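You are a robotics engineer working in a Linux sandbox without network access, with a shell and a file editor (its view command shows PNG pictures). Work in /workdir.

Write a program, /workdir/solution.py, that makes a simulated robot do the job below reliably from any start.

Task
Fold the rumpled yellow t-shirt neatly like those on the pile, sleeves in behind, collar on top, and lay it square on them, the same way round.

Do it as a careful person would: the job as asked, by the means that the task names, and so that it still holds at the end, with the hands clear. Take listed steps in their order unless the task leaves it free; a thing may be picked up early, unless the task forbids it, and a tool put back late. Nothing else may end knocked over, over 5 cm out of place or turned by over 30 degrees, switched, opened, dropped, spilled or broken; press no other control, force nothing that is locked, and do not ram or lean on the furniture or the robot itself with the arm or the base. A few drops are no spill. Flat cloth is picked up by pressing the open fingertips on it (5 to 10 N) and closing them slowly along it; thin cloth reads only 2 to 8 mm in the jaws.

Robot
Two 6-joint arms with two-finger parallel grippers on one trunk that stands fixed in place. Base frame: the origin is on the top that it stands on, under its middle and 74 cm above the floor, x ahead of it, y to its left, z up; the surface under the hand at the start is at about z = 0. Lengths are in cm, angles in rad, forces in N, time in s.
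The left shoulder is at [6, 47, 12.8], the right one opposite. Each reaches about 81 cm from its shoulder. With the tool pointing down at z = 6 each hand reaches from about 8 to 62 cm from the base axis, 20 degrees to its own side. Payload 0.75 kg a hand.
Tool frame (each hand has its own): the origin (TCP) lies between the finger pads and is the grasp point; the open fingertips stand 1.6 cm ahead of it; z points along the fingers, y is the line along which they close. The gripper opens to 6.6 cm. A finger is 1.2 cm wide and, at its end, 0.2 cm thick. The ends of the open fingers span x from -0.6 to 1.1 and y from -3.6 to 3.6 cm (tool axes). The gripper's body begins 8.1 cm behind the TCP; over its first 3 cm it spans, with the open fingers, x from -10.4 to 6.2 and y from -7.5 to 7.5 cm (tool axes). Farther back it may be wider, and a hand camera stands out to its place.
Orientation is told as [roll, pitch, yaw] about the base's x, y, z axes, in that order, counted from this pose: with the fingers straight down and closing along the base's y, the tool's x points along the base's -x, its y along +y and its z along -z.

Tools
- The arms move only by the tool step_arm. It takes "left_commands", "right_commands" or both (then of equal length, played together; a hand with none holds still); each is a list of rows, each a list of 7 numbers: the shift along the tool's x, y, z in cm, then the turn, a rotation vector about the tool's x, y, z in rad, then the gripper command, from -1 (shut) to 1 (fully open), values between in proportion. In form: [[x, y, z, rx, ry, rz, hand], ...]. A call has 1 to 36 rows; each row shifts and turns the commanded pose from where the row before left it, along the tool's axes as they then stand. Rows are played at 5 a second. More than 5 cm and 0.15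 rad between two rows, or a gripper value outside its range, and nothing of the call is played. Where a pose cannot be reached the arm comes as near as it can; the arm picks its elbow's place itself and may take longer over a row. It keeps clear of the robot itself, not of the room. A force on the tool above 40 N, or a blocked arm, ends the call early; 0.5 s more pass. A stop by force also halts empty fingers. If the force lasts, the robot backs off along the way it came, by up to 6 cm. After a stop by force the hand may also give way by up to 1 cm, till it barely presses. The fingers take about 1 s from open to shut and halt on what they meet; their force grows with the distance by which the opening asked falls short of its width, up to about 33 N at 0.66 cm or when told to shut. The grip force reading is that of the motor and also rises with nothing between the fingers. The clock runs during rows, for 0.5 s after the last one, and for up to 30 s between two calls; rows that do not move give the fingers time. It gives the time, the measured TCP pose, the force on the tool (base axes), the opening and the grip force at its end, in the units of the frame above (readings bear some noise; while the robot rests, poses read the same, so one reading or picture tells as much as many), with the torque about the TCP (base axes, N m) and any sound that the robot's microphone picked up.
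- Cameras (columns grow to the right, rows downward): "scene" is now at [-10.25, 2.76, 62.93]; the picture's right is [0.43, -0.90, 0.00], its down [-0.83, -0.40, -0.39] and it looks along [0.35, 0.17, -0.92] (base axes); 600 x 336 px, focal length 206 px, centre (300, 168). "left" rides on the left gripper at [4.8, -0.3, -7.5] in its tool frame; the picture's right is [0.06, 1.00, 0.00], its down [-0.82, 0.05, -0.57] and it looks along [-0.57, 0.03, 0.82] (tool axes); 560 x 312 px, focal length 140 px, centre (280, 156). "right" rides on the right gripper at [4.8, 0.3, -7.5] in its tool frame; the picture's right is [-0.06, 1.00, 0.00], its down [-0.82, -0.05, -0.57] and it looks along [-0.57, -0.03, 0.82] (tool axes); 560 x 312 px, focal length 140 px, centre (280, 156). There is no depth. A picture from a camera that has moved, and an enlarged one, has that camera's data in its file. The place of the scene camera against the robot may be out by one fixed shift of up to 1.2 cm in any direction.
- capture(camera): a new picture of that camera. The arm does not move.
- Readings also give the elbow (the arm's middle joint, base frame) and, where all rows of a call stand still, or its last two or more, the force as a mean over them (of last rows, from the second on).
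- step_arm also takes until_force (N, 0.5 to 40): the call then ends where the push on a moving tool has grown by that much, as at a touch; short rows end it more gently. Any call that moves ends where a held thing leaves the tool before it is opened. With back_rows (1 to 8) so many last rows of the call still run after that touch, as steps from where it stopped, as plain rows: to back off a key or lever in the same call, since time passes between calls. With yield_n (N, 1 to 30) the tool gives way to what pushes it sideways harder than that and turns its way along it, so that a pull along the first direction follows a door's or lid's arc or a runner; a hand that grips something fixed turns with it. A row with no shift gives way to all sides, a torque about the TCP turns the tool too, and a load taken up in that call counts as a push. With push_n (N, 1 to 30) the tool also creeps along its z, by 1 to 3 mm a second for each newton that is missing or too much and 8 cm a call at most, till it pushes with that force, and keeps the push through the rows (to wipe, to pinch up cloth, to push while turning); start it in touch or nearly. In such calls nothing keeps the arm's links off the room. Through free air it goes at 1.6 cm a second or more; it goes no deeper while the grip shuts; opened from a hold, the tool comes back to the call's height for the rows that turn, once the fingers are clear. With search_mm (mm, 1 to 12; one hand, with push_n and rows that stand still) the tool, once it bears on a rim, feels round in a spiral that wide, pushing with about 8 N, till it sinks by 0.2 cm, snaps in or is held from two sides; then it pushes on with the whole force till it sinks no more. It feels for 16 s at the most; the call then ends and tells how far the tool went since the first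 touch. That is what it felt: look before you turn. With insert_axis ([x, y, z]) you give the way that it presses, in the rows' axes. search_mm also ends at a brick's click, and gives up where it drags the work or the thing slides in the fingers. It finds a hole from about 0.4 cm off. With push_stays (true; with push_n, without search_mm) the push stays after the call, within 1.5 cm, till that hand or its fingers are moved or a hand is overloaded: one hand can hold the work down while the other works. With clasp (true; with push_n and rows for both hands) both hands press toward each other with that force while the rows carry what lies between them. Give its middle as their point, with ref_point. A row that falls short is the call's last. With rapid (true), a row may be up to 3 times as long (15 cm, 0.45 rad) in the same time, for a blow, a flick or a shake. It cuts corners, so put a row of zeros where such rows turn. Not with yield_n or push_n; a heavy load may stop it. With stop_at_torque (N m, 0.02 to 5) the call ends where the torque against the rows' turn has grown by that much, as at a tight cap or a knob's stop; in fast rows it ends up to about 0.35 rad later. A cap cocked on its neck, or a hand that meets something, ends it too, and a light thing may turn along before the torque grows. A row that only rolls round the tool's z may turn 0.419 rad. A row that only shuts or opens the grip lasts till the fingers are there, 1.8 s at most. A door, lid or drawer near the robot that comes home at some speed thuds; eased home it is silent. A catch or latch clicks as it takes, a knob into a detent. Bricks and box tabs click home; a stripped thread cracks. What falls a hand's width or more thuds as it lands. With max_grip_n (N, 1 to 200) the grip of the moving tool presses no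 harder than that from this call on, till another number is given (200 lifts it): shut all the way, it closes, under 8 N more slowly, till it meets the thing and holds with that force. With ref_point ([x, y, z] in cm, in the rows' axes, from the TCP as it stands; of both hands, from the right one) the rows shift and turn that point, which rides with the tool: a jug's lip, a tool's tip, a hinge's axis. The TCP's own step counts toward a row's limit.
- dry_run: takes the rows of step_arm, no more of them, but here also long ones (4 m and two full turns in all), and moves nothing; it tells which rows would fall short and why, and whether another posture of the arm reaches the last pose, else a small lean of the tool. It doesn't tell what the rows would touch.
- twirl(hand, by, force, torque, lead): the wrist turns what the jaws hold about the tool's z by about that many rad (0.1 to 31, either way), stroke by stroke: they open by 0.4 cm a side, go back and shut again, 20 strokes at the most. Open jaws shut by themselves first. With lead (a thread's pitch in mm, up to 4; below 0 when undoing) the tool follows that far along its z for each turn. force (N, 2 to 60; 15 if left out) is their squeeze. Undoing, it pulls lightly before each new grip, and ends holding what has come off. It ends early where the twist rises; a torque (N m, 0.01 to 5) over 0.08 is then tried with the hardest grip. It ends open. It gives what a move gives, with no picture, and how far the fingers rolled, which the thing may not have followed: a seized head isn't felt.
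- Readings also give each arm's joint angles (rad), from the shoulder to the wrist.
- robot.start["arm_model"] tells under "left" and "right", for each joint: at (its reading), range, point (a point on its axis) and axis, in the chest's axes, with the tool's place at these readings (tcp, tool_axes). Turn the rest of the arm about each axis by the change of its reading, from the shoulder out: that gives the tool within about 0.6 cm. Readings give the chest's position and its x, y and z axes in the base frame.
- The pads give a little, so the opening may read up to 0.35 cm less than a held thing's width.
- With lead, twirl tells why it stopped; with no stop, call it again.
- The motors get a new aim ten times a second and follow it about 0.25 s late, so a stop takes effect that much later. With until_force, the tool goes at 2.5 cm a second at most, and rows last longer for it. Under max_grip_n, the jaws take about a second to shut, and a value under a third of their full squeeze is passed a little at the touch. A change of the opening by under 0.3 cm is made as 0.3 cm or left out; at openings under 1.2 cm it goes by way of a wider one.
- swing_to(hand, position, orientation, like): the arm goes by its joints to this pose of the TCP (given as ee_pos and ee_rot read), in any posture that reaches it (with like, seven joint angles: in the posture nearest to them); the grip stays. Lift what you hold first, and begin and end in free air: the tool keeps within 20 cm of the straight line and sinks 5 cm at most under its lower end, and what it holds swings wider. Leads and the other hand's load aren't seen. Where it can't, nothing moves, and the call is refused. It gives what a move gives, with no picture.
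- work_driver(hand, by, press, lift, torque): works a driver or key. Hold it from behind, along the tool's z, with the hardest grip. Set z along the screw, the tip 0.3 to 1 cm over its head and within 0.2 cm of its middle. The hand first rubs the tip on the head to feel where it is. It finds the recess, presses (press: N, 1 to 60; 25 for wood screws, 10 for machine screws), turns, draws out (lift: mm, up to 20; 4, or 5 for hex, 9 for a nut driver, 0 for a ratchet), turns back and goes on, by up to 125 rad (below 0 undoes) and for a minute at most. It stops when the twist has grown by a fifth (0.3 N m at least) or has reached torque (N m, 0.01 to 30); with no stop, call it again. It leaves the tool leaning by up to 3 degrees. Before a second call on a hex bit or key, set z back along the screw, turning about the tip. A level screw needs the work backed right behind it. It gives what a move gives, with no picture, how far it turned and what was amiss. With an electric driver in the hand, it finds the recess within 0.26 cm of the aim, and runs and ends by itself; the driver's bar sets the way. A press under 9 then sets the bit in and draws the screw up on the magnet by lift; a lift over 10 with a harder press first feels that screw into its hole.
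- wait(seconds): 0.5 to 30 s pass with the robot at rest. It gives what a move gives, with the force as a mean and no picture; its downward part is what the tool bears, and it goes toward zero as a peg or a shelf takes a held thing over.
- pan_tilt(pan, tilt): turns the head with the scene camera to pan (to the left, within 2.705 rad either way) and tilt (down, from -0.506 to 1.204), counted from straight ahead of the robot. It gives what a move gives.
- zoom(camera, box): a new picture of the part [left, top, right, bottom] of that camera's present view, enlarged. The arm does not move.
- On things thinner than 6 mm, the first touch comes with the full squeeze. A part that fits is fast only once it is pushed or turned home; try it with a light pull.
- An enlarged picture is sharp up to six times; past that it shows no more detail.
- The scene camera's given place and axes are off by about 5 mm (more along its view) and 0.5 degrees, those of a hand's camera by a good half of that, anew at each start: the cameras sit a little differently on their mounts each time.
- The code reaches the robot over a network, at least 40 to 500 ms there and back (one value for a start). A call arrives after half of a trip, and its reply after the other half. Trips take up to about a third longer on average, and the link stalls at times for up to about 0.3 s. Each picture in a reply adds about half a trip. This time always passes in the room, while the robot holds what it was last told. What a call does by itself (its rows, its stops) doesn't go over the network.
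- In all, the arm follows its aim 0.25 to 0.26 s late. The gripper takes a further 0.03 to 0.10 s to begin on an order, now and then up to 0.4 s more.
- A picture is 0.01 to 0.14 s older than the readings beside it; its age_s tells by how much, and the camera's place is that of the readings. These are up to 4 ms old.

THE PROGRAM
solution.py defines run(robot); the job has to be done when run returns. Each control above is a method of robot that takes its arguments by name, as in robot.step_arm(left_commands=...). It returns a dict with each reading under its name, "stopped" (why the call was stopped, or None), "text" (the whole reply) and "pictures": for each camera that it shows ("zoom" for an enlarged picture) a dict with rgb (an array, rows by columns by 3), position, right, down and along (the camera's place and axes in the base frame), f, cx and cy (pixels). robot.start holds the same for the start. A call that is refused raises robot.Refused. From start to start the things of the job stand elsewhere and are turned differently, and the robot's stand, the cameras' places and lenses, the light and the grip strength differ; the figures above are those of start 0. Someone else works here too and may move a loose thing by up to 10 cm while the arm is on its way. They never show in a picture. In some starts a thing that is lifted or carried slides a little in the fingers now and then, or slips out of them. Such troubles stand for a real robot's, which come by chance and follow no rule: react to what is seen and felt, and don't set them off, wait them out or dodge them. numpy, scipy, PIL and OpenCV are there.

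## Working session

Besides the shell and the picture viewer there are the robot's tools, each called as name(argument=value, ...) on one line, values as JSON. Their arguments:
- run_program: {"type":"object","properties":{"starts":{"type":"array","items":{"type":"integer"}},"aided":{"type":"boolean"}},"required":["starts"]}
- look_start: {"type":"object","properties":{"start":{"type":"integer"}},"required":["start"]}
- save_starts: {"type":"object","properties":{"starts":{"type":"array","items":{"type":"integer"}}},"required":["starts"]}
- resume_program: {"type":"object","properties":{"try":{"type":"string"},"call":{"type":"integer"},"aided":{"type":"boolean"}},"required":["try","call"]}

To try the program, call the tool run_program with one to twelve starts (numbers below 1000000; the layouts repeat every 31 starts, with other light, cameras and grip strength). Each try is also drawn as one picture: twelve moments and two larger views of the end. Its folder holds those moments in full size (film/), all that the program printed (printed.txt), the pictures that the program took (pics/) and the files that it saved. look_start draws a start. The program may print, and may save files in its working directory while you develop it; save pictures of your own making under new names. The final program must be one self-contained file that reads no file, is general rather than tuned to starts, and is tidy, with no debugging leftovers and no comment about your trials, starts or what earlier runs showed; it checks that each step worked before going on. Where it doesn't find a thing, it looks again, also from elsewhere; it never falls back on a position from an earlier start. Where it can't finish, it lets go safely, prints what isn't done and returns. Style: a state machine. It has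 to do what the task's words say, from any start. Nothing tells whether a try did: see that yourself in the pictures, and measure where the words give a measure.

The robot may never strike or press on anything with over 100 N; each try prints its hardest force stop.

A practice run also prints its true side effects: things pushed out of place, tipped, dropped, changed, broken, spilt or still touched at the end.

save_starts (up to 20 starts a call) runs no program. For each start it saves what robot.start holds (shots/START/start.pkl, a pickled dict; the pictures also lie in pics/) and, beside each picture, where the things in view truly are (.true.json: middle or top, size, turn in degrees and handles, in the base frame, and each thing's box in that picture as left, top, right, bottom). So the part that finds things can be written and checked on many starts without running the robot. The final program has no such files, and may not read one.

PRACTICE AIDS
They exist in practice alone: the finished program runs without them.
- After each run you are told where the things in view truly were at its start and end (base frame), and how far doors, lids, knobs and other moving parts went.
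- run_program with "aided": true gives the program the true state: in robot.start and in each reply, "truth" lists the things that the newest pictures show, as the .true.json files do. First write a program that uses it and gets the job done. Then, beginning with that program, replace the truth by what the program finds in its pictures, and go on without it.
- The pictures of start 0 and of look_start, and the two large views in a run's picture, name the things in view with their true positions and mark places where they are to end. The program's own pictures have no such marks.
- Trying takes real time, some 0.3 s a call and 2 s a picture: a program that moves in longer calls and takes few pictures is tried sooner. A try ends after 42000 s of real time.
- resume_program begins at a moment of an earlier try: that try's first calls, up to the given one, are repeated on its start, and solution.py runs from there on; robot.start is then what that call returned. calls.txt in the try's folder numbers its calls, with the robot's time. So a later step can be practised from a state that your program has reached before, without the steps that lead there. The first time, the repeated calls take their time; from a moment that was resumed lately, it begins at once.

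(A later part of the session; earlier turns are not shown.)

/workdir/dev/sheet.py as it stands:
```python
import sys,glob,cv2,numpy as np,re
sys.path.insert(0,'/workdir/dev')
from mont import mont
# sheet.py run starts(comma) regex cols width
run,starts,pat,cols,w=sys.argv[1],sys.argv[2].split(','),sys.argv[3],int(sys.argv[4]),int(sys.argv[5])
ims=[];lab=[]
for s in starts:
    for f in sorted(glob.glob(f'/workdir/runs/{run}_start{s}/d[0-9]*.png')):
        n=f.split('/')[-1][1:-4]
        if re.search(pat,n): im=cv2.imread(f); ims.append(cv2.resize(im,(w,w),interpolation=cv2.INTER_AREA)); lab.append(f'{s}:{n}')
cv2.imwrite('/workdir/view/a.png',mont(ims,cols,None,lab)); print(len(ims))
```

```bash
cd /workdir && python dev/sheet.py 036 375,373,390 'look|_end|setback' 8 230 && cat src/h_survey.py
```

```text
33


# ---------------------------------------------------------------- where to work

def reach_cost(side, points, height=0.0):
    """How awkward it is for a hand to work above these points of the table."""
    distance = np.linalg.norm(points - SHOULDER[side][:2], axis=-1)
    stretch = np.hypot(distance, max(height - 13, 0)) - 0.5 * min(height, 14)
    return (0.01 * excess(stretch - 56) + 0.5 * excess(stretch - 69) + 0.2 * excess(22 - distance)
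            + 0.5 * excess(12 - post_gap(side, points, height)))


def pair_cost(points, height=0.0):
    """How awkward it is for both hands to work above their points at once."""
    cost = 30 * excess(-0.1 - unit(points["left"] - points["right"])[..., 1])
    for side in SIDES:
        arm, other = (points[each] - SHOULDER[side][:2] for each in (side, OTHER[side]))
        share = np.clip((other * arm).sum(-1) / ((arm * arm).sum(-1) + 1e-6), 0, 1)
        cost += reach_cost(side, points[side], height)
        cost += 0.1 * excess(13 - np.linalg.norm(other - share[..., None] * arm, axis=-1))
    return cost


def snug_cost(points):
    """How awkward it is for hands that work close together to lean away from each other."""
    return sum(20 * excess(0.2 - (unit(points[side] - points[OTHER[side]])
                                  * unit(SHOULDER[side][:2] - points[side])).sum(-1)) for side in SIDES)


def both_ways(first, second):
    """The two ways to share two things out between the hands."""
    return [{"left": first, "right": second}, {"left": second, "right": first}]


class Floor:
    """How ill each point of the table suits cloth that only lies there, and cloth that has to be seen and pinched."""

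    def __init__(self, eyes):
        points = TABLE_GRID.points()
        self.edge = edge = eyes.table.top.field
        self.things = things = np.minimum(eyes.table.things.field, eyes.pile.distance(points))
        hidden = eyes.behind_pile(eyes.PILE_MARGIN).field
        self.blocked = excess(1.5 - things) + 0.03 * excess(5 - things)
        self.loose = 0.15 * np.minimum(self.blocked, 16) + 0.08 * np.clip(edge + 2, 0, 12) + 0.1 * np.clip(2 - hidden, 0, 4)
        post = np.min([post_distance(at_height(points, height)) for height in (8, 18, 28)], 0)
        self.snags = 0.06 * np.minimum(excess(3 - things), 25) + 0.12 * excess(5 - post)
        self.firm = excess(2.5 - np.minimum(things, hidden)) + excess(edge + 2.5) + 0.05 * excess(edge + 6)
        self.middles = points[(self.firm < 0.5) & (np.abs(points[..., 1]) < 44) & (points[..., 0] > 0) & (points % 2 == 0).all(-1)]
        room = np.minimum(things, -edge) - 0.3 * np.linalg.norm(points - (25, 0), axis=-1)
        self.middle = points.reshape(-1, 2)[room.argmax()]


class Places:
    """Frames on the table, each with a cost, and the further costs of working in them."""

    def __init__(self, floor, origins, angles, costs):
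        self.floor, self.origins, self.angles, self.costs = floor, origins, angles, costs
        self.v = direction(angles)
        self.u = self.v[:, ::-1] * (1, -1)

    @classmethod
    def free_for(cls, floor, body, sleeves):
        """The frames in which a shirt lies fairly free, given the points of its body and of its sleeves, which may ride up on things."""
        origins, angles, costs = [], [], []
        for angle in np.radians(np.arange(-180, 180, 7.5)):
            turned = Frame((0, 0), angle).world(np.vstack([body, sleeves]))
            origins.append(floor.middles - turned.mean(0))
            angles.append(np.full(len(floor.middles), angle))
            points = origins[-1][:, None] + turned
            costs.append(TABLE_GRID.pick(floor.loose, points).sum(1) + TABLE_GRID.pick(floor.blocked, points[:, :len(body)]).max(1)
                         + 0.01 * np.linalg.norm(floor.middles - (20, 0), axis=1))
        costs = np.concatenate(costs)
        kept = costs < costs.min() + 30
        return cls(floor, np.vstack(origins)[kept], np.concatenate(angles)[kept], costs[kept])

    def world(self, local):
        return self.origins + local[0] * self.u + local[1] * self.v

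    def pair(self, spots, shift=(0, 0), height=0.0):
        """The cost in each frame of having the hands above these spots."""
        return pair_cost({side: self.world(np.add(spot, shift)) for side, spot in spots.items()}, height)

    def firm(self, *spots):
        """The cost in each frame of needing these spots on the table and in plain view."""
        return sum(TABLE_GRID.pick(self.floor.firm, self.world(spot)) for spot in spots)

    def overhang(self, *spots):
        """The cost in each frame of having these spots hang over the table's edge and pull the shirt askew."""
        return sum(0.3 * excess(TABLE_GRID.pick(self.floor.edge, self.world(spot)) - 1.5) for spot in spots)

    def snags(self, *spots):
        """The cost in each frame of having cloth swing past these spots."""
        return sum(TABLE_GRID.pick(self.floor.snags, self.world(spot)) for spot in spots)

    def lay(self, spots, way, profile):
        """The cost in each frame of laying cloth down along a way, with the hands ending on these spots."""
        back, between = -profile[0, 0] * np.array(way), spots["left"] - spots["right"]
        curtain = spots["right"] + np.outer(np.linspace(-0.08, 1.08, 8), between)
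        snags = self.snags(*(spot + share * back for spot in curtain for share in (0.6, 0.8, 1)))
        return self.pair(spots) + self.pair(spots, back, profile[0, 1]) + snags

    def scoop(self, creases):
        """The cost in each frame of having the hands scoop up the creases at these spots, leaning in from either side."""
        cost = self.pair(creases) + snug_cost({side: self.world(spot) for side, spot in creases.items()})
        for side, spot in creases.items():
            span = np.linalg.norm(at_height(self.world(spot + (7 * np.sign(spot[0]), 0)), 19) - SHOULDER[side], axis=-1)
            cost += self.room_to_scoop(spot) + 0.05 * excess(span - 53) + excess(span - 57.5)
        return cost

    def room_to_scoop(self, spot):
        """The cost in each frame of scooping up the crease at this spot: the hand needs room, its outer finger the table."""
        beside = np.array([self.world(spot + (np.sign(spot[0]) * u, v)) for u in (1, 4.5, 8) for v in (-2, 2)])
        overhang = TABLE_GRID.pick(self.floor.edge, self.world(spot + (2 * np.sign(spot[0]), 0)))
        return excess(0.8 - TABLE_GRID.pick(self.floor.things, beside).min(0)) + 5 * excess(overhang + 1.5) + self.firm(spot)

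    def best(self, costs):
        total = self.costs + costs
        return float(total.min()), Frame(self.origins[total.argmin()], self.angles[total.argmin()])


# The shirt's parts and pinches in its own frame, and the ways of the hands as (way still to go, height).
BODY = lattice(np.linspace(-HALF_WIDTH, HALF_WIDTH, 9), np.linspace(-LENGTH, -2, 11))
SLEEVES = np.array([(way * u, v) for way in (1, -1) for u, v in ((19, -7), (24, -10), (18, -12), (21.5, -14), (19, -18))])
LEFT_CUFF, RIGHT_CUFF, CHEST_SPOTS = (-24.5, -10.2), (24.5, -10.2), ((-6.5, -4.2), (6.5, -4.2))
NECK_SPOT, SHOULDER_SPOT, CORNER_SPOT = np.array([6.6, -2.8]), (12.3, -4.0), (13.4, HEM_PINCH)
SHEET_SLOPE = slope_down(40, 6)
DIAGONAL_SLOPE = slope_down(30, 6, 1.5)
TRAIL_SLOPE = slope_down(51, 4, 6)
HALF_LEVEL, GRIP_FROM_FOLD, HALF_FOLD_TRAVEL = -22.1, 5.4, 23.0
HALF_FOLD_RISE = np.array([(25, 4), (29, 8.5), (35, 12.5)])
HALF_FOLD_SLOPE = np.array([(24, 13), (15, 13), (9.5, 12.5), (5.5, 9), (2.5, 5.3), (0, 1.5)])
PACKET_HANG, PACKET_SLOPE = 17.8, np.array([(-15, 18.5), (-15, 14.5), (-12.3, 10.7), (-9.3, 7.3), (-6, 4.2), (-2.8, 1.8), (0, 0)])
FAN_SLOPE = np.array([(31, 20), (25, 16.5), (19, 12), (13, 7.5), (6.5, 3.3), (0, 0)])
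FAN_PINCHES, FAN_CREASES = (CREASE + 0.55, HEM_CREASE - 0.1), (CREASE + 1.0, HEM_CREASE + 1.5)
RIDGE, BIGHT, FAN_DRAG = 2.0, 2.1, 5.0


def fan_way(pinch, crease):
    """A hand's way, as (offset from the middle line, height), that first drags the far side out and then folds back over it."""
    held = pinch - RIDGE
    height = held + crease - BIGHT
    return np.vstack([FAN_SLOPE + (-crease - FAN_DRAG - 0.23 * (held + crease), height),
                      np.linspace((-crease - 1, height), (held, 1.0), 5)])


class Diagonal(typing.NamedTuple):
    """The shirt as it is laid out between a cuff or a spot of its chest, held on one side (way), and the hem's far corner."""

    held: tuple
    way: int

    @property
    def shows_hem(self):
        return self.held in CHEST_SPOTS

    def _local(self, points):
        corner = np.array([-np.sign(self.held[0]) * HALF_WIDTH, -LENGTH])
        return Frame((self.held + corner) / 2, heading(self.held - corner) + QUARTER).local(points)

    def place(self, points):
        """Where points of the shirt come to lie."""
        local = self._local(points)
        return np.stack([self.way * local[..., 0], -np.abs(local[..., 1])], -1)

    def face_up(self, points):
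        return self.way * self._local(points)[..., 1] < 0


def fold_spots(way, top_hand):
    """The ends of a side's crease, shared out between the hands."""
    return {top_hand: np.array([way * CREASE, TOP_PINCH]), OTHER[top_hand]: np.array([way * HEM_CREASE, HEM_PINCH])}


def across(spot, right_hand):
    """A spot on the shirt's right and its mirror image, shared out between the hands."""
    return {right_hand: np.array(spot), OTHER[right_hand]: np.array(spot) * (-1, 1)}


class Survey:
    """The best places on this table for each step, as (cost, frame), with an eye to the steps that follow."""

    def __init__(self, eyes):
        self.pile, self.floor = eyes.pile, Floor(eyes)
        self.edge_of = {side: -int(SIGN[side]) if self.pile.frame.v[0] > 0 else int(SIGN[side]) for side in SIDES}
        self.strips = {key: place for way in (1, -1) for key, place in self._strips(way).items()}

    def _strips(self, way):
        """Where to lay the shirt as its sides are folded, by the side that is pinched and the hand at the collar."""
        places = Places.free_for(self.floor, lattice(way * np.linspace(-11, 12, 7), np.linspace(-LENGTH, -1, 11)),
                                 lattice(way * np.array([-14, 16]), (-5, -15, -25, -38)))
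        costs = places.firm(*lattice((-CREASE, CREASE), (TOP_PINCH, -22, HEM_PINCH)), (0, 0), (0, -LENGTH))
        costs += places.snags(*lattice(way * np.array([-13, 10, 15]), np.linspace(-LENGTH - 1, 0, 8)))
        costs += self._halving(places) + 0.3 * wrapped(places.angles - self.pile.frame.angle) ** 2
        top, hem = map(fan_way, FAN_PINCHES, FAN_CREASES)
        return {(way, side): places.best(costs + sum(
            places.pair({side: (way * top[k, 0], TOP_PINCH), OTHER[side]: (way * hem[k, 0], HEM_PINCH)}, height=(top[k, 1] + hem[k, 1]) / 2)
            for k in (0, len(FAN_SLOPE) - 1, -1))) for side in SIDES}

    def _halving(self, places):
        """The cost in each frame of folding a strip in half and scooping it up."""
        middle = {side: np.array([(CREASE - 2) * self.edge_of[side], HALF_LEVEL]) for side in SIDES}
        costs = places.pair(middle) + places.pair(middle, (0, -HALF_FOLD_TRAVEL))
        costs += places.pair(middle, (0, HALF_FOLD_RISE[-1, 0] - HALF_FOLD_TRAVEL), HALF_FOLD_RISE[-1, 1])
        costs += snug_cost({side: places.world(spot + (0, -8)) for side, spot in middle.items()})
        costs += 0.5 * places.firm(*lattice((-CREASE, 0, CREASE), [HALF_LEVEL - HALF_FOLD_TRAVEL - 1]))
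        costs += sum(0.3 * excess(13 - np.linalg.norm(places.world(spot - (0, HALF_FOLD_TRAVEL)), axis=1)) for spot in middle.values())
        cramped = [places.room_to_scoop(spot) for spot in lattice((-CREASE, CREASE), [HALF_LEVEL + GRIP_FROM_FOLD - HALF_FOLD_TRAVEL])]
        return costs + np.minimum(0.4 * np.maximum(*cramped), 4) + 0.5 * np.minimum(*cramped)

    def shifted(self, frame, shifts):
        return Places(self.floor, frame.world(shifts), np.full(len(shifts), frame.angle), 0.0)

    def packet(self, frame, creases, shifts):
        """How ill the hands could scoop up a folded shirt at these spots of its creases, after each of some shifts."""
        places = self.shifted(frame, shifts)
        return places.scoop(creases) + 0.15 * places.firm(*lattice((-CREASE, 0, CREASE), (0, HALF_LEVEL)))

    def _flat(self):
        """The places for the whole shirt, and the cost in each of going on to fold it."""
        places = Places.free_for(self.floor, BODY, SLEEVES)
        later = np.min([cost + places.pair(fold_spots(way, side))
                        + places.firm(*fold_spots(way, side).values(), (way * 14, -LENGTH), (way * 14, -30))
                        for (way, side), (cost, _) in self.strips.items()], 0)
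        return places, later + places.firm((-8, 0), (8, 0)) + places.overhang(*BODY)

    @functools.cache
    def sheet(self, spot, right_hand):
        """Where to lay the whole shirt, held by its shoulders or by the corners of its hem."""
        places, later = self._flat
        way = (0, 1 if spot == SHOULDER_SPOT else -1)
        return places.best(later + places.lay(across(spot, right_hand), way, SHEET_SLOPE))

    def handicap_of_hem(self):
        """How much more awkward it is on this table to lay the shirt by its hem than by its shoulders."""
        hem, shoulders = (min(self.sheet(spot, hand)[0] for hand in SIDES) for spot in (CORNER_SPOT, SHOULDER_SPOT))
        return hem - shoulders

    @functools.cache
    def diagonal(self, first, diagonal):
        """Where to lay the shirt out along a diagonal whose upper end is in the first hand."""
        spot, level = (CORNER_SPOT, -LENGTH) if diagonal.shows_hem else (SHOULDER_SPOT, -2)
        face_up = diagonal.face_up((0, level))
        places = Places.free_for(self.floor, diagonal.place(BODY[diagonal.face_up(BODY) == face_up]), diagonal.place(SLEEVES))
        later = np.minimum(*(self.sheet(spot, hand)[0] + places.pair(
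            {side: diagonal.place(point) for side, point in across(spot, hand).items()}) for hand in SIDES))
        later += places.firm(*diagonal.place(lattice((-spot[0], 0, spot[0]), [level])))
        if not face_up:
            later += 10 + min(self.sheet(CORNER_SPOT, hand)[0] for hand in SIDES) - min(self.strips.values(), key=cost_of)[0]
        return places.best(later + places.lay(across((diagonal.way * 24, 0), first), (0, 1), DIAGONAL_SLOPE))

    @functools.cache
    def trail(self, side, held):
        """Where one hand draws the shirt out by this spot, so that the other hand reaches its far end."""
        places = Places.free_for(self.floor, lattice((-6, 0, 6), np.arange(-48, -5, 4)), lattice([0], (-4, 0)))
        costs = sum(places.pair({side: (0, 0), OTHER[side]: (0, v)}) + places.firm((0, v)) for v in (-48, -38))
        costs += reach_cost(side, places.world((0, -TRAIL_SLOPE[0, 0])), TRAIL_SLOPE[0, 1])
        costs += min(self.diagonal(side, Diagonal(held, way))[0] for way in (1, -1))
        return places.best(costs + 4 * (1 - np.cos(places.angles - SIGN[side] * math.pi / 4)))
```

View /workdir/view/a.png

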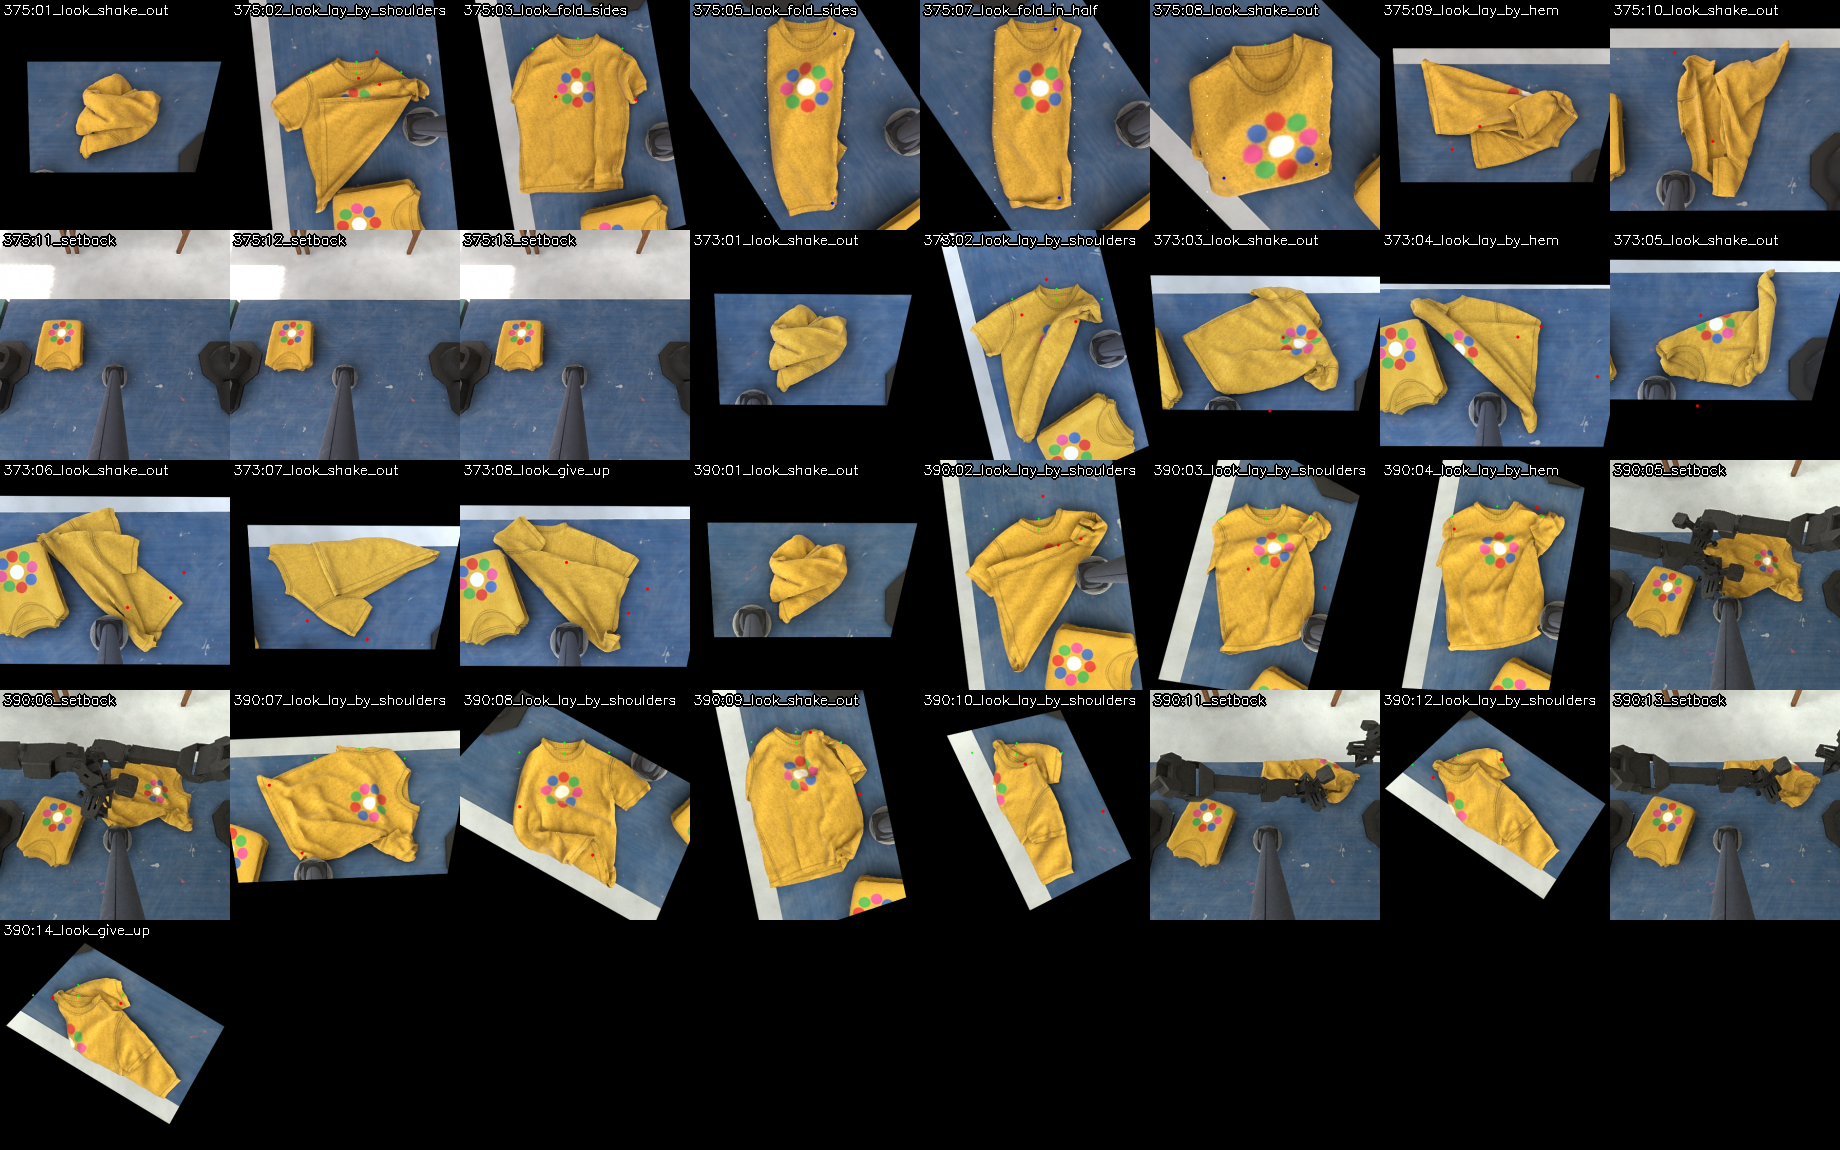

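```bash
cd /workdir && sed -n '/325s.*SHAKE_OUT/,/RECOVER/p' runs/036_start375/log.txt | cut -c1-330 | head -50; echo; sed -n '/259s.*SHAKE_OUT/,/RECOVER/p' runs/036_start382/log.txt | cut -c1-330 | head -40; sed -n 283,385p src/i_job.py
```

```text
[166] 325s/4739 SHAKE_OUT
   plan [70.5, 50.1] 0.5 ['right', ([25.0, -27.0], -60)] {'r': [(133, 30), (103, 72), (43, 12)]} 0.1s
     press r r=35 tilt=30 z2.8 F3>z0.5 F10>z0.4 F9 e[0.3 0.1] W0.37>z2.1 F-6 e[ 0.1 -1. ] W0.37 13s
     carry [173] 343s/4901 r [ 7.3  3.2 52.3] lag[-0.5  0.6 -1.2] w0.35 q[ 1.5 -0.   1.   0.   0.9 -0.3]
     carry [176] 349s/5002 r [ 35.3 -44.8   6.6] lag[0.  0.2 0.6] w0.35 q[-0.  -0.2  2.3  0.2  0.9 -0.9]
   far end [45.8] [178] 349s/5019
       truth  neck (-6.6 -18.0 0.2) own (0.5 -43.2 0.6) (6.4 -29.5 1.8) (-0.2 0.1 6.1) (2.4 -41.4 2.8) top 8.0 open 0.39 corners (9.4 -38.9 1.0) (3.4 0.3 6.5) (-1.5 0.7 6.1) (-1.9 -41.1 0.2)
   plan [49.5, 90.9] 0.4 [([19.0, -8.0], -15), Diagonal(held=(-24.5, -10.2), way=1)] {'r': [(43, 12), (36, 0), (36, 0)], 'l': [(-66, 10), (-83, 12), (-83, 12)]} 0.4s
     press l r=57 tilt=10 z2.3 F2>z0.2 F10>z0.2 F9 e[-0.3 -0.1] W0.66>z0.4 F-5 e[-0.3  1.2] W0.66 11s
     carry [186] 367s/5358 r [ -1.5 -26.4  32. ] lag[ 0.1  0.1 -0.5] w0.35 q[ 1.9 -0.4  1.6 -0.   2.   1.3] | l [10.2 17.3 31.9] lag[ 0.  -0.4 -0.6] w0.64 q[ 1.5 -0.3  1.5 -0.1  1.7  0. ]
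     carry [188] 372s/5449 r [ 32.8 -35.7   1.3] lag[-0.3  0.1 -0.2] w0.35 q[ 0.4  0.   2.3 -0.   0.9 -0.2] | l [44.5  8.4  1.1] lag[-0.5  0.  -0.4] w0.66 q[ 0.8  0.7  1.3  0.1  1.  -0.7]
   SETBACK [199] 388s/5541 l [32.9 46.8 23.8] w3.52 q[ 0.  -0.3  1.8  0.   1.6 -0.7] | r [ 32.8 -46.7  23.4] w3.50 q[ 0.  -0.3  1.8  0.   1.6 -0.2]
        setback: the shirt is nowhere to be seen
 379 s  recover
[200] 388s/5542 RECOVER

[152] 259s/4356 SHAKE_OUT
   plan [1905.0, 1973.9] 0.6 ['left', ([41.0, 5.0], 15)] {'l': [(-70, 20), (-70, 72), (-50, 36)]} 0.1s
     press l r=59 tilt=20 z2.3 F3>z0.3 F9>z0.3 F9 e[ 0.  -0.1] W0.31>z0.3 F-3 e[-0.3  1. ] W0.29 12s
     carry [158] 275s/4517 l [ 9.4 -4.8 51.4] lag[ 0.9 -1.4 -2.1] w0.29 q[1.5 0.  0.9 0.1 1.  0.3]
     carry [161] 281s/4592 l [61.5 11.7  4.8] lag[-0.1  0.9 -1.2] w0.27 q[ 0.5  0.8  1.   0.3  0.8 -0.5]
   far end [26.2] [163] 281s/4598
       truth  neck (-5.6 -7.0 -18.1) own (-1.0 -5.2 -25.7) (-2.4 -3.6 -11.1) (-3.4 -0.2 -10.1) (6.3 -1.8 -29.7) top 6.1 open 0.15 corners (-4.0 -11.4 -17.8) (6.3 -8.5 -24.9) (5.7 4.5 -22.6) (-8.7 3.6 -10.6)
   plan [1887.2, 1995.1] 0.9 ['left', ([41.0, 5.0], 15)] {'l': [(-115, 20), (-85, 72), (-55, 36)]} 0.1s
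     press l r=55 tilt=20 z2.6 F3>z1.4 F1>z0.2 F7>z-0.8 F2 e[-0.3  0.3] W0.00>z-0.3 F-4 e[-0.6  0.6] W0.00>z4.6 F-4>z2.5 F2>z0.2 F12>z-0.6 F2 e[-0.2  0.5] W0.00>z-0.2 F-5 e[-0.6  1. ] W0.00>z4.6 F-4>z2.5 F3>z0.3 F12>z-0.9 F1 e[-0.2  0.7] W0.00>z-0.4 F-5 e[-0.5  1.1] W0.00 26s
   SETBACK [180] 314s/4669 l [40.5  5.1 -0.4] w0.00 q[ 0.8  0.7  1.2  0.3  1.2 -1.4] | r [ 32.9 -47.   23.7] w3.25 q[-0.  -0.3  1.8 -0.   1.6  0.8]
        setback: the fingers did not catch the cloth
 314 s  recover
[181] 314s/4670 RECOVER
        """The plan, and what goes with it, of the least awkward option: a cost, the arguments of a plan and more."""
        total, best = math.inf, None
        for cost, arguments, *more in sorted(options, key=cost_of):
            if cost < total:
                plan = kind(self.eyes.pile, *arguments)
                if cost + plan.cost < total and plan.cost < worst:
                    total, best = cost + plan.cost, (plan, *more)
        if best is None:
            raise OutOfReach("the hands cannot work there")
        return best

    def shake_out(self):
        """Spreads the shirt out anew: a folded one from its chest, any other from a corner that stands out."""
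        neck = self.sight.neck(self.laid_in.angle) if self.last_move in self.FOLDED else None
        if neck is not None:
            held = CHEST_SPOTS[self.shakes % 2]
            return self._shake_from(Pinch(neck.world(held), neck.angle, self.THICKNESS[self.last_move] - 0.3, 0.7), held)
        silhouette = self.sight.silhouette
        radii = np.linalg.norm(silhouette.outline - silhouette.centre, axis=1)
        tips = sorted(tips_of(silhouette), key=lambda tip: -np.roll(radii, 20 - tip[0])[:41].mean())
        corners = [Pinch(silhouette.outline[index] + 2.3 * inwards, heading(inwards) + QUARTER, 0.4, 0.7) for index, inwards, _ in tips]
        corners = [corner for corner in corners if self.eyes.table.top.distance(corner.point[:2]) < -3]
        if not corners:
            corners = [Pinch(silhouette.nearest_edge(self.survey.floor.middle) * 0.8 + silhouette.centre * 0.2, 0.0, 0.4, 0.0)]
        return self._shake_from(corners[max(self.shakes - 1, 0) % min(3, len(corners))], LEFT_CUFF)

    def take_off_pile(self):
        """Spreads a shirt that lies badly on the pile out anew, from its chest."""
        frame, middle, held = self.eyes.pile.frame, self.sight.print_middle, CHEST_SPOTS[self.shakes % 2]
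        self.take_offs += 1
        spot = (self.TOP_PRINT if middle is None else frame.local(middle)) + (0, PRINT_DEPTH - 1) + held
        return self._shake_from(Pinch(frame.world(np.clip(spot, -7, 7)), frame.angle, Pile.HEIGHT + 1.4, 0.7), held)

    def _shake_from(self, pinch, held):
        """Hangs the shirt from a pinch, presumably on the spot held, takes its lowest corner too and lays it out between the two.

        Corners that lie less than a diagonal apart are the two cuffs; it is then hung from the second one first.
        """
        self.shakes, self.lays, self.refolds = self.shakes + 1, 0, 0
        for count in range(1, self.MOST_TRAILS + 1):
            first, trail = self._draw_trail(pinch, held)
            pinch = self._far_end(trail)
            span = min(np.linalg.norm(self.arms.place(first) - pinch.point) + 4, 51)
            if span > (self.SHORTEST_DIAGONAL if held == LEFT_CUFF else self.SHORTEST_TRAIL) or count == self.MOST_TRAILS:
                break
            held = RIGHT_CUFF
            self.hands.let_go([first])
            self.hands.park()
        second, options = OTHER[first], []
        for diagonal in (Diagonal(held, 1), Diagonal(held, -1)):
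            spots = across((diagonal.way * span / 2, 0), first)
            cost, frame = self.survey.diagonal(first, diagonal)
            legs = hang_and_lay({first: self.arms.aim[first][0], second: pinch.point},
                                {side: frame.world(spot) for side, spot in spots.items()}, frame.v, DIAGONAL_SLOPE)
            options.append((cost, ({first: self.arms.aim[first], second: pinch}, legs, 0.3), frame, diagonal))
        plan, self.laid_in, self.diagonal = self._cheapest(options)
        self.hands.pinch({second: plan.starts[second]}, 3.2)
        self.hands.carry(plan.legs[0], 4.0, rest=3)
        self.hands.carry(plan.legs[1], 3.5)
        self.hands.let_go(SIDES)
        return State.ASSESS

    def _far_end(self, trail):
        """The pinch at the far end of the trailing shirt."""
        self.eyes.capture()
        sight = self.eyes.find_shirt()
        if sight is None:
            raise Setback("the trailing shirt does not show")
        cloth = sight.silhouette.grid.points()[sight.silhouette.mask]
        tip = cloth[trail.local(cloth)[:, 1].argmin()]
        inwards = unit(cloth[np.linalg.norm(cloth - tip, axis=1) < 4].mean(0) - tip)
        return Pinch(tip + 2.0 * inwards, heading(inwards) + QUARTER, strictness=1)

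    def _draw_trail(self, pinch, held):
        """Lifts the shirt by a pinch and draws it over the table; tells the hand and where."""
        options = []
        for side in SIDES:
            cost, frame = self.survey.trail(side, held)
            lay = lay_points(frame.origin, frame.v, TRAIL_SLOPE)
            lift = np.array([pinch.point + 14 * UP, at_height((3 * pinch.point + lay[0]) / 4, 38 + pinch.point[2]), lay[0]])
            plan = {side: pinch}, [{side: lift}, {side: lay[1:]}], 0.1
            options.append((cost + 4 * (SIGN[side] * self.eyes.pile.frame.origin[1] > 0), plan, side, frame))
        plan, side, frame = self._cheapest(options)
        self.hands.pinch(plan.starts, 3.2 if held in CHEST_SPOTS else 4.0)
        self.last_move, self.laid_in = State.SHAKE_OUT, frame
        self.hands.carry(plan.legs[0], 4.5, rest=3)
        self.hands.carry(plan.legs[1], 4.0)
        return side, frame

    def lay_by_shoulders(self):
        """Hangs the shirt from its shoulders and lays it down face up; one that is tucked in is pinched near the neck."""
        collar, silhouette, pinches = self.collar, self.sight.silhouette, []
        for way in (1, -1):
            seam, inwards = np.array([way * 12.5, -2.8]), unit([-way * 0.45, -1])
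            outside = silhouette.distance(collar.world(seam))
            edge = seam if outside < -2 else collar.local(silhouette.nearest_edge(collar.world(seam)))
            spot = NECK_SPOT * (way, 1) if outside > 3.3 else edge + 1.8 * inwards
            pinches.append(Pinch(collar.world(spot), collar.angle - QUARTER + heading(inwards), strictness=2))
        half_span = min(np.linalg.norm(pinches[0].point - pinches[1].point) / 2 + 0.9, SHOULDER_SPOT[0])
        return self._lay_sheet(State.LAY_BY_SHOULDERS, pinches, self.face_up, half_span)

    def lay_by_hem(self):
        """Hangs the shirt from the corners of its hem and lays it down face up."""
```

```bash
cd /workdir && cat src/f_plan.py; cat dev/t_transfer.py
```

```text
# ---------------------------------------------------------------- planning

TWIST_STEP = math.radians(10)
TWISTS = TWIST_STEP * np.arange(-14, 15)
TILTS = np.radians(np.arange(-30, 51, 5))
LEANS = turn([(0, 0, 0)] + [angle * at_height(direction(azimuth), 0.0) for angle in np.radians(np.arange(12, 100, 12))
                            for azimuth in np.radians(np.arange(0, 360, 20))])


def wrist_roll(forearm, axes):
    """The angle of the arm's last joint, which ends short of half a turn either way."""
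    return np.arctan2((forearm * axes[..., 1]).sum(-1), -(forearm * axes[..., 0]).sum(-1))


def pose_costs(side, point, axes, pile, partner=None):
    """How awkward poses are: out of reach, or near the post, the pile, the table or the other hand."""
    span, stoop, bend, forearm = arm_posture(side, point + 1.0 * UP, axes)
    cost = 8 * excess(span - WRIST_REACH + 0.3) + 0.1 * excess(span - 55) + 1000 * excess(stoop - STOOP + 0.02)
    cost += 100 * excess(bend - WRIST_BEND + 0.08)
    cost += 50 * excess(LEAST_DROOP + 0.1 - droop_of(forearm, axes)) + 30 * excess(np.abs(wrist_roll(forearm, axes)) - 2.5)
    hull = point + np.swapaxes(axes @ GRIPPER_HULL.T, -1, -2)
    arm = (point - HAND * axes[..., 2])[..., None, :] - forearm[..., None, :] * np.array([[0], [9], [18]])
    cost += 0.3 * excess(16 - np.linalg.norm(arm[..., 0, :2] - SHOULDER[side][:2], axis=-1))
    if point[2] < 10:
        cost += excess(11.5 - np.linalg.norm(hull[..., :2] - SHOULDER[side][:2], axis=-1).min(-1))
    gap = np.minimum(post_distance(hull).min(-1), post_distance(arm).min(-1) - 3.5)
    cost += 0.5 * excess(5 - gap) + 15 * excess(POST_GAP - gap)
    cost += 5 * excess(1 - hull[..., 2].min(-1))
    if pile.distance(point) < 25 and point[2] < 25:
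        cost += 5 * excess(2 - np.maximum(pile.distance(hull), hull[..., 2] - Pile.HEIGHT).min(-1))
    if partner is not None:
        middle = (point[:2] + partner[:2]) / 2
        cost += 3 * excess(((hull[..., :2] - middle) @ unit(partner[:2] - middle)).max(-1) + 2.0)
    return cost + (1.0 if point[2] < 10 else 0.3) * (1 + axes[..., 2, 2]) + (point[2] < 10) * 2 * axes[..., 2, 1] ** 2


class Pinch:
    """Where the fingers are to pinch, and the heading of the line along which they close."""

    def __init__(self, point, closing, height=0.3, strictness=4.0):
        self.point, self.closing, self.strictness = at_height(point, height), closing, strictness


class Plan:
    """Poses for one hand or two along legs of points, so that the cloth in the fingers is twisted little.

    A hand starts with a Pinch or from the pose in which it holds cloth already. A leg gives each
    hand an array of points.
    """

    def __init__(self, pile, starts, legs, twist_cost=1.0):
        self.pile, self.twist_cost, sides = pile, twist_cost, list(starts)
        first = {side: start.point if isinstance(start, Pinch) else start[0] for side, start in starts.items()}
        lines = {side: np.vstack([first[side]] + [leg[side] for leg in legs]) for side in sides}
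        ends = np.cumsum([0] + [len(leg[sides[0]]) for leg in legs])
        self.cost, poses = 0.0, {}
        for side in sides:
            cost, axes = self._axes_along(side, starts[side], lines[side], lines.get(OTHER[side]))
            self.cost += cost
            poses[side] = list(zip(lines[side], axes))
        self.starts = {side: poses[side][0] for side in sides}
        self.legs = [{side: poses[side][a + 1:b + 1] for side in sides} for a, b in zip(ends, ends[1:])]

    def _axes_along(self, side, start, points, partners):
        """Chooses first the yaw at each point and then the lean, each time for the whole way at once."""
        pinching = isinstance(start, Pinch)
        if partners is None:
            partners, turns = [None] * len(points), np.zeros(len(points))
        else:
            turns = np.unwrap([heading(between) for between in partners - points])
        natural = (start.closing - QUARTER if pinching else yaw_of(start[1])) + turns - turns[0]
        bearings = np.unwrap([bearing(side, point) for point in points])
        yaws = list((bearings + wrapped(natural - bearings, TWIST_STEP))[:, None] + TWISTS)
        options = [LEANS @ tool_axes(yaw[:, None], 0.0) for yaw in yaws]
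        if pinching:
            options[0] = tool_axes(yaws[0][:, None], TILTS)
            first = start.strictness * wrapped(yaws[0] - natural[0], math.pi) ** 2 + 0.15 * TWISTS ** 2
        else:
            yaws[0] = bearings[:1] + wrapped(natural[0] - bearings[0])
            options[0], first = start[1][None, None], 0.0
        costs = [pose_costs(side, *stop) for stop in zip(points, options, itertools.repeat(self.pile), partners)]
        twists = [after - before[:, None] for before, after in zip(yaws, yaws[1:])]
        total, chosen = cheapest_chain(
            [first + costs[0].min(1)] + [0.35 * (cost.min(1) + 0.05 * TWISTS ** 2) for cost in costs[1:]],
            [3 * self.twist_cost * (twist - shared) ** 2 + 50 * excess(np.abs(twist) - 1)
             for twist, shared in zip(twists, np.diff(turns))])
        options = [option[index] for option, index in zip(options, chosen)]
        _, leans = cheapest_chain([cost[index] * (1 if k else 4) for k, (cost, index) in enumerate(zip(costs, chosen))],
                                  [6 * (1 - before[..., 2] @ after[..., 2].T) for before, after in zip(options, options[1:])])
        return total, [option[index] for option, index in zip(options, leans)]


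class EdgePlan(Plan):
    """Poses for hands that hold folded cloth by its creases, each with one finger under it.

    A tool scoops rolled over its crease, swivelled or leaning along it if its arm needs that. Then it
    rolls on about the crease and pitches by up to droop as the cloth comes to hang, but it keeps the
    crease from toeing in, which would buckle the fold. edge_of tells for each hand whether it holds
    the shirt's right crease (1) or its left one (-1); seats tells how hands sit that hold it already.
    """

    SEATS = [(15 * swivel ** 2 + 40 * lean ** 2,
              turn(way * swivel * UP) @ turn((0, -math.radians(32), 0)) @ turn((way * lean, 0, 0)) @ tool_axes(yaw, 0.0))
             for swivel, lean in np.radians([(0, 0), (12, 0), (24, 0), (0, 15), (12, 15), (0, 28), (12, 28)])
             for way in ((1, -1) if swivel or lean else (1,)) for yaw in (QUARTER, -QUARTER)]
    ROLL, PITCH, TOE = np.radians(np.mgrid[0:55:9, -75:16:15, -12:19:6].reshape(3, -1))

    def __init__(self, pile, starts, legs, edge_of, droop=0.0, seats=None):
        self.edge_of, self.droop, self.seats = edge_of, droop, dict(seats or {})
        super().__init__(pile, starts, legs)

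    def _axes_along(self, side, start, points, partners):
        edge = self.edge_of[side]
        bends = (turn(np.outer(self.PITCH, (-edge, 0, 0))) @ turn(np.outer(self.TOE, -edge * UP))
                 @ turn(np.outer(self.ROLL, (0, -1, 0))))
        hanging = np.clip((points[:, 2] - points[-1, 2]) / 6, 0, 1)
        strains = [(10 + 20 * (share == 0)) * (self.PITCH + self.droop * share) ** 2 + 3 * (self.ROLL - 0.25) ** 2
                   + (3 - 2 * share) * (15 * (self.TOE + 0.08) ** 2 + 100 * excess(self.TOE)) for share in hanging]
        if partners is None:
            partners, headings = [None] * len(points), [start.closing] * len(points)
            strains = [100 * (self.PITCH ** 2 + self.TOE ** 2 + self.ROLL ** 2)] * len(points)
        else:
            headings = [heading(between) for between in partners - points]
        best = math.inf, None, None
        for cost, seat in [self.seats[side]] if side in self.seats else self.SEATS:
            first = (turn(headings[0] * UP) @ seat if isinstance(start, Pinch) else start[1])[None]
            costs = [cost + pose_costs(side, points[0], first, self.pile, partners[0])]
            if costs[0] > best[0]:
                continue
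            options = [first] + [turn(angle * UP) @ bends @ seat for angle in headings[1:]]
            costs += [0.35 * (pose_costs(side, point, option, self.pile, partner) + strain)
                      for point, option, partner, strain in list(zip(points, options, partners, strains))[1:]]
            if sum(each.min() for each in costs) > best[0]:
                continue
            steps = [3 - before.reshape(-1, 9) @ after.reshape(-1, 9).T for before, after in zip(options, options[1:])]
            rolls = [wrist_roll(arm_posture(side, point, option)[3], option) for point, option in zip(points, options)]
            total, chosen = cheapest_chain(costs, [3 * step + 20 * excess(step - 1) + 30 * excess(np.abs(after - before[:, None]) - 1.5)
                                                   for step, before, after in zip(steps, rolls, rolls[1:])])
            best = min(best, (total, [option[index] for option, index in zip(options, chosen)], (cost, seat)), key=cost_of)
        total, axes, self.seats[side] = best
        return total, axes


def cost_of(option):
    return option[0]


def cheapest_chain(costs, step_costs):
    """One choice from each list of costs, so that they and the steps between them cost least: (cost, choices)."""
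    total, came_from = costs[0], []
    for cost, step in zip(costs[1:], step_costs):
        ways = total[:, None] + step
        came_from.append(ways.argmin(0))
        total = ways.min(0) + cost
    chosen = [total.argmin()]
    for links in reversed(came_from):
        chosen.insert(0, links[chosen[0]])
    return float(total.min()), chosen


def slope_down(length, drag, end_height=1.2):
    """The profile, as (way still to go, height), on which hanging cloth of this length is laid down."""
    share = np.linspace(0, 1, 9)
    return np.stack([(length + drag) * (1 - share), end_height + (length + 2.5 - end_height) * (1 - share ** 1.35)], -1)


def lay_points(spot, way, profile):
    """The points of a hand that follows a profile along a way and ends above spot."""
    return at_height(np.asarray(spot)[:2] - profile[:, :1] * way, profile[:, 1])


def post_gap(side, points, height):
    """How far ahead of the post an arm passes on its way to points at this height; negative if it passes behind."""
    shoulder = SHOULDER[side][:2]
    offset = points[..., :2] - shoulder
    post = POST_FOOT[:2] + np.multiply.outer((height + 8) / POST_TOP[2], (POST_TOP - POST_FOOT)[:2]) - shoulder
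    share = np.clip((offset * post).sum(-1) / ((offset * offset).sum(-1) + 1e-6), 0, 1)
    nearest = share[..., None] * offset - post
    return np.linalg.norm(nearest, axis=-1) * np.where((share < 1) & (nearest[..., 0] < 0), -1, 1)


def detour(side, points):
    """The shifts that take points out of the zone above the shoulder and keep the arm off the post."""
    offset = points[..., :2] - SHOULDER[side][:2]
    shift = unit(offset) * np.maximum(20 - np.linalg.norm(offset, axis=-1, keepdims=True), 0)
    shift[..., 0] += 1.2 * np.maximum(15 - post_gap(side, points, points[..., 2]), 0)
    return at_height(shift, 0.0)


def with_detour(ways, weights):
    """The ways of two hands, shifted alike as far as either of them needs it."""
    left, right = (detour(side, ways[side]) for side in SIDES)
    shift = np.where(np.abs(left) > np.abs(right), left, right) * np.reshape(weights, (-1, 1))
    return {side: way + shift for side, way in ways.items()}


def lift_points(starts, ends, count=6):
    """Ways on which two hands rise early, turn about each other and keep the cloth between them spread."""
    share = np.linspace(0, 1, count + 1)[1:]
    first, last = (pair["left"] - pair["right"] for pair in (starts, ends))
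    angles = heading(first) + share ** 1.5 * wrapped(heading(last) - heading(first))
    spans = np.interp(share, (0, 1), (np.linalg.norm(first[:2]), np.linalg.norm(last[:2])))
    start, end = sum(starts.values()) / 2, sum(ends.values()) / 2
    middles = start + (end - start) * np.stack([share ** 1.5, share ** 1.5, 1 - (1 - share) ** 2], -1)
    ways = {side: middles + at_height(SIGN[side] * spans[:, None] / 2 * direction(angles), 0.0) for side in SIDES}
    ways = {side: way + np.outer(SIGN[side] * share * last[2] / 2, UP) for side, way in ways.items()}
    return with_detour(ways, np.minimum(3 * (1 - share), 1))


def hang_points(starts, ends):
    """Ways on which two hands lift cloth from their pinches into a hang."""
    raised = {side: at_height(starts[side], max(starts[side][2], 3) + 1) for side in SIDES}
    lift = lift_points(raised, ends)
    return {side: np.vstack([raised[side], lift[side]]) for side in SIDES}


def hang_and_lay(starts, ends, way, profile):
    """Two legs: from the pinches up into a hang, and from there down along a profile to the ends."""
    lay = {side: lay_points(ends[side], way, profile) for side in SIDES}
    return [hang_points(starts, {side: lay[side][0] for side in SIDES}), {side: lay[side][1:] for side in SIDES}]
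import sys; sys.path.insert(0,'/workdir/dev')
from past import *
import pickle
def job_at(run,n):
    st={int(l.split(' ',1)[0]):eval(l.split(' ',1)[1]) for l in open(run+'/states.txt')}
    fs=[f for f in sorted(glob.glob(run+'/pics/*.png'),key=lambda f:int(f.split('/')[-1].split('_')[0])) if not f.split('/')[-1].startswith('000')]
    calls=[l.split() for l in open(run+'/calls.txt') if re.match(r'\d+ ',l)]
    shots=[int(c[0]) for c in calls if c[-1] in('capture','zoom')]; F=dict(zip(shots,fs)); d=st[n]
    class R: start=pickle.load(open('/workdir/shots/25/start.pkl','rb'))
    j=Job(R); e=j.eyes; e.correction=np.array(d['correction']); k0=min(st)
    e.robot=Replay(F[max(k for k in F if k<k0 and F[k].endswith('scene.png'))],F[k0]); e.capture(); e.find_pile(); e.table=Table(e.overview); j.survey=Survey(e)
    e.robot=Replay(F[max(k for k in F if k<n and F[k].endswith('scene.png'))],F[n]); e.capture(); e.find_pile()
    j.last_move=d['last_move'] and State[d['last_move']]; j.laid_in=d['laid_in'] and Frame(d['laid_in'][:2],d['laid_in'][2]); j.sight=e.find_shirt(j.THICKNESS.get(j.last_move,.5)); return j
def rolls(plan):
    for s in SIDES:
        P=[plan.starts[s]]+[p for l in plan.legs for p in l[s]]; o=[]
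        for p,A in P:
            sp,_,b,f=arm_posture(s,p,A); o.append('%.1f/%.1f/%.0f'%(math.atan2(f@A[:,1],-f@A[:,0]),b,sp))
        print('    ',s[0],' '.join(o))
if __name__=='__main__':
  for a in sys.argv[1:]:
    s,n=a.split(':'); j=job_at(glob.glob('/workdir/runs/03[4-9]_start'+s)[0],int(n)); j._folded_trunk()
    def cheapest(options,kind,*a):
        for o in options:
            p=kind(j.eyes.pile,*o[1]); print(s,'landing',o[0],'cost %.0f'%p.cost); rolls(p)
    j._cheapest=cheapest; j._plan_transfer()
```

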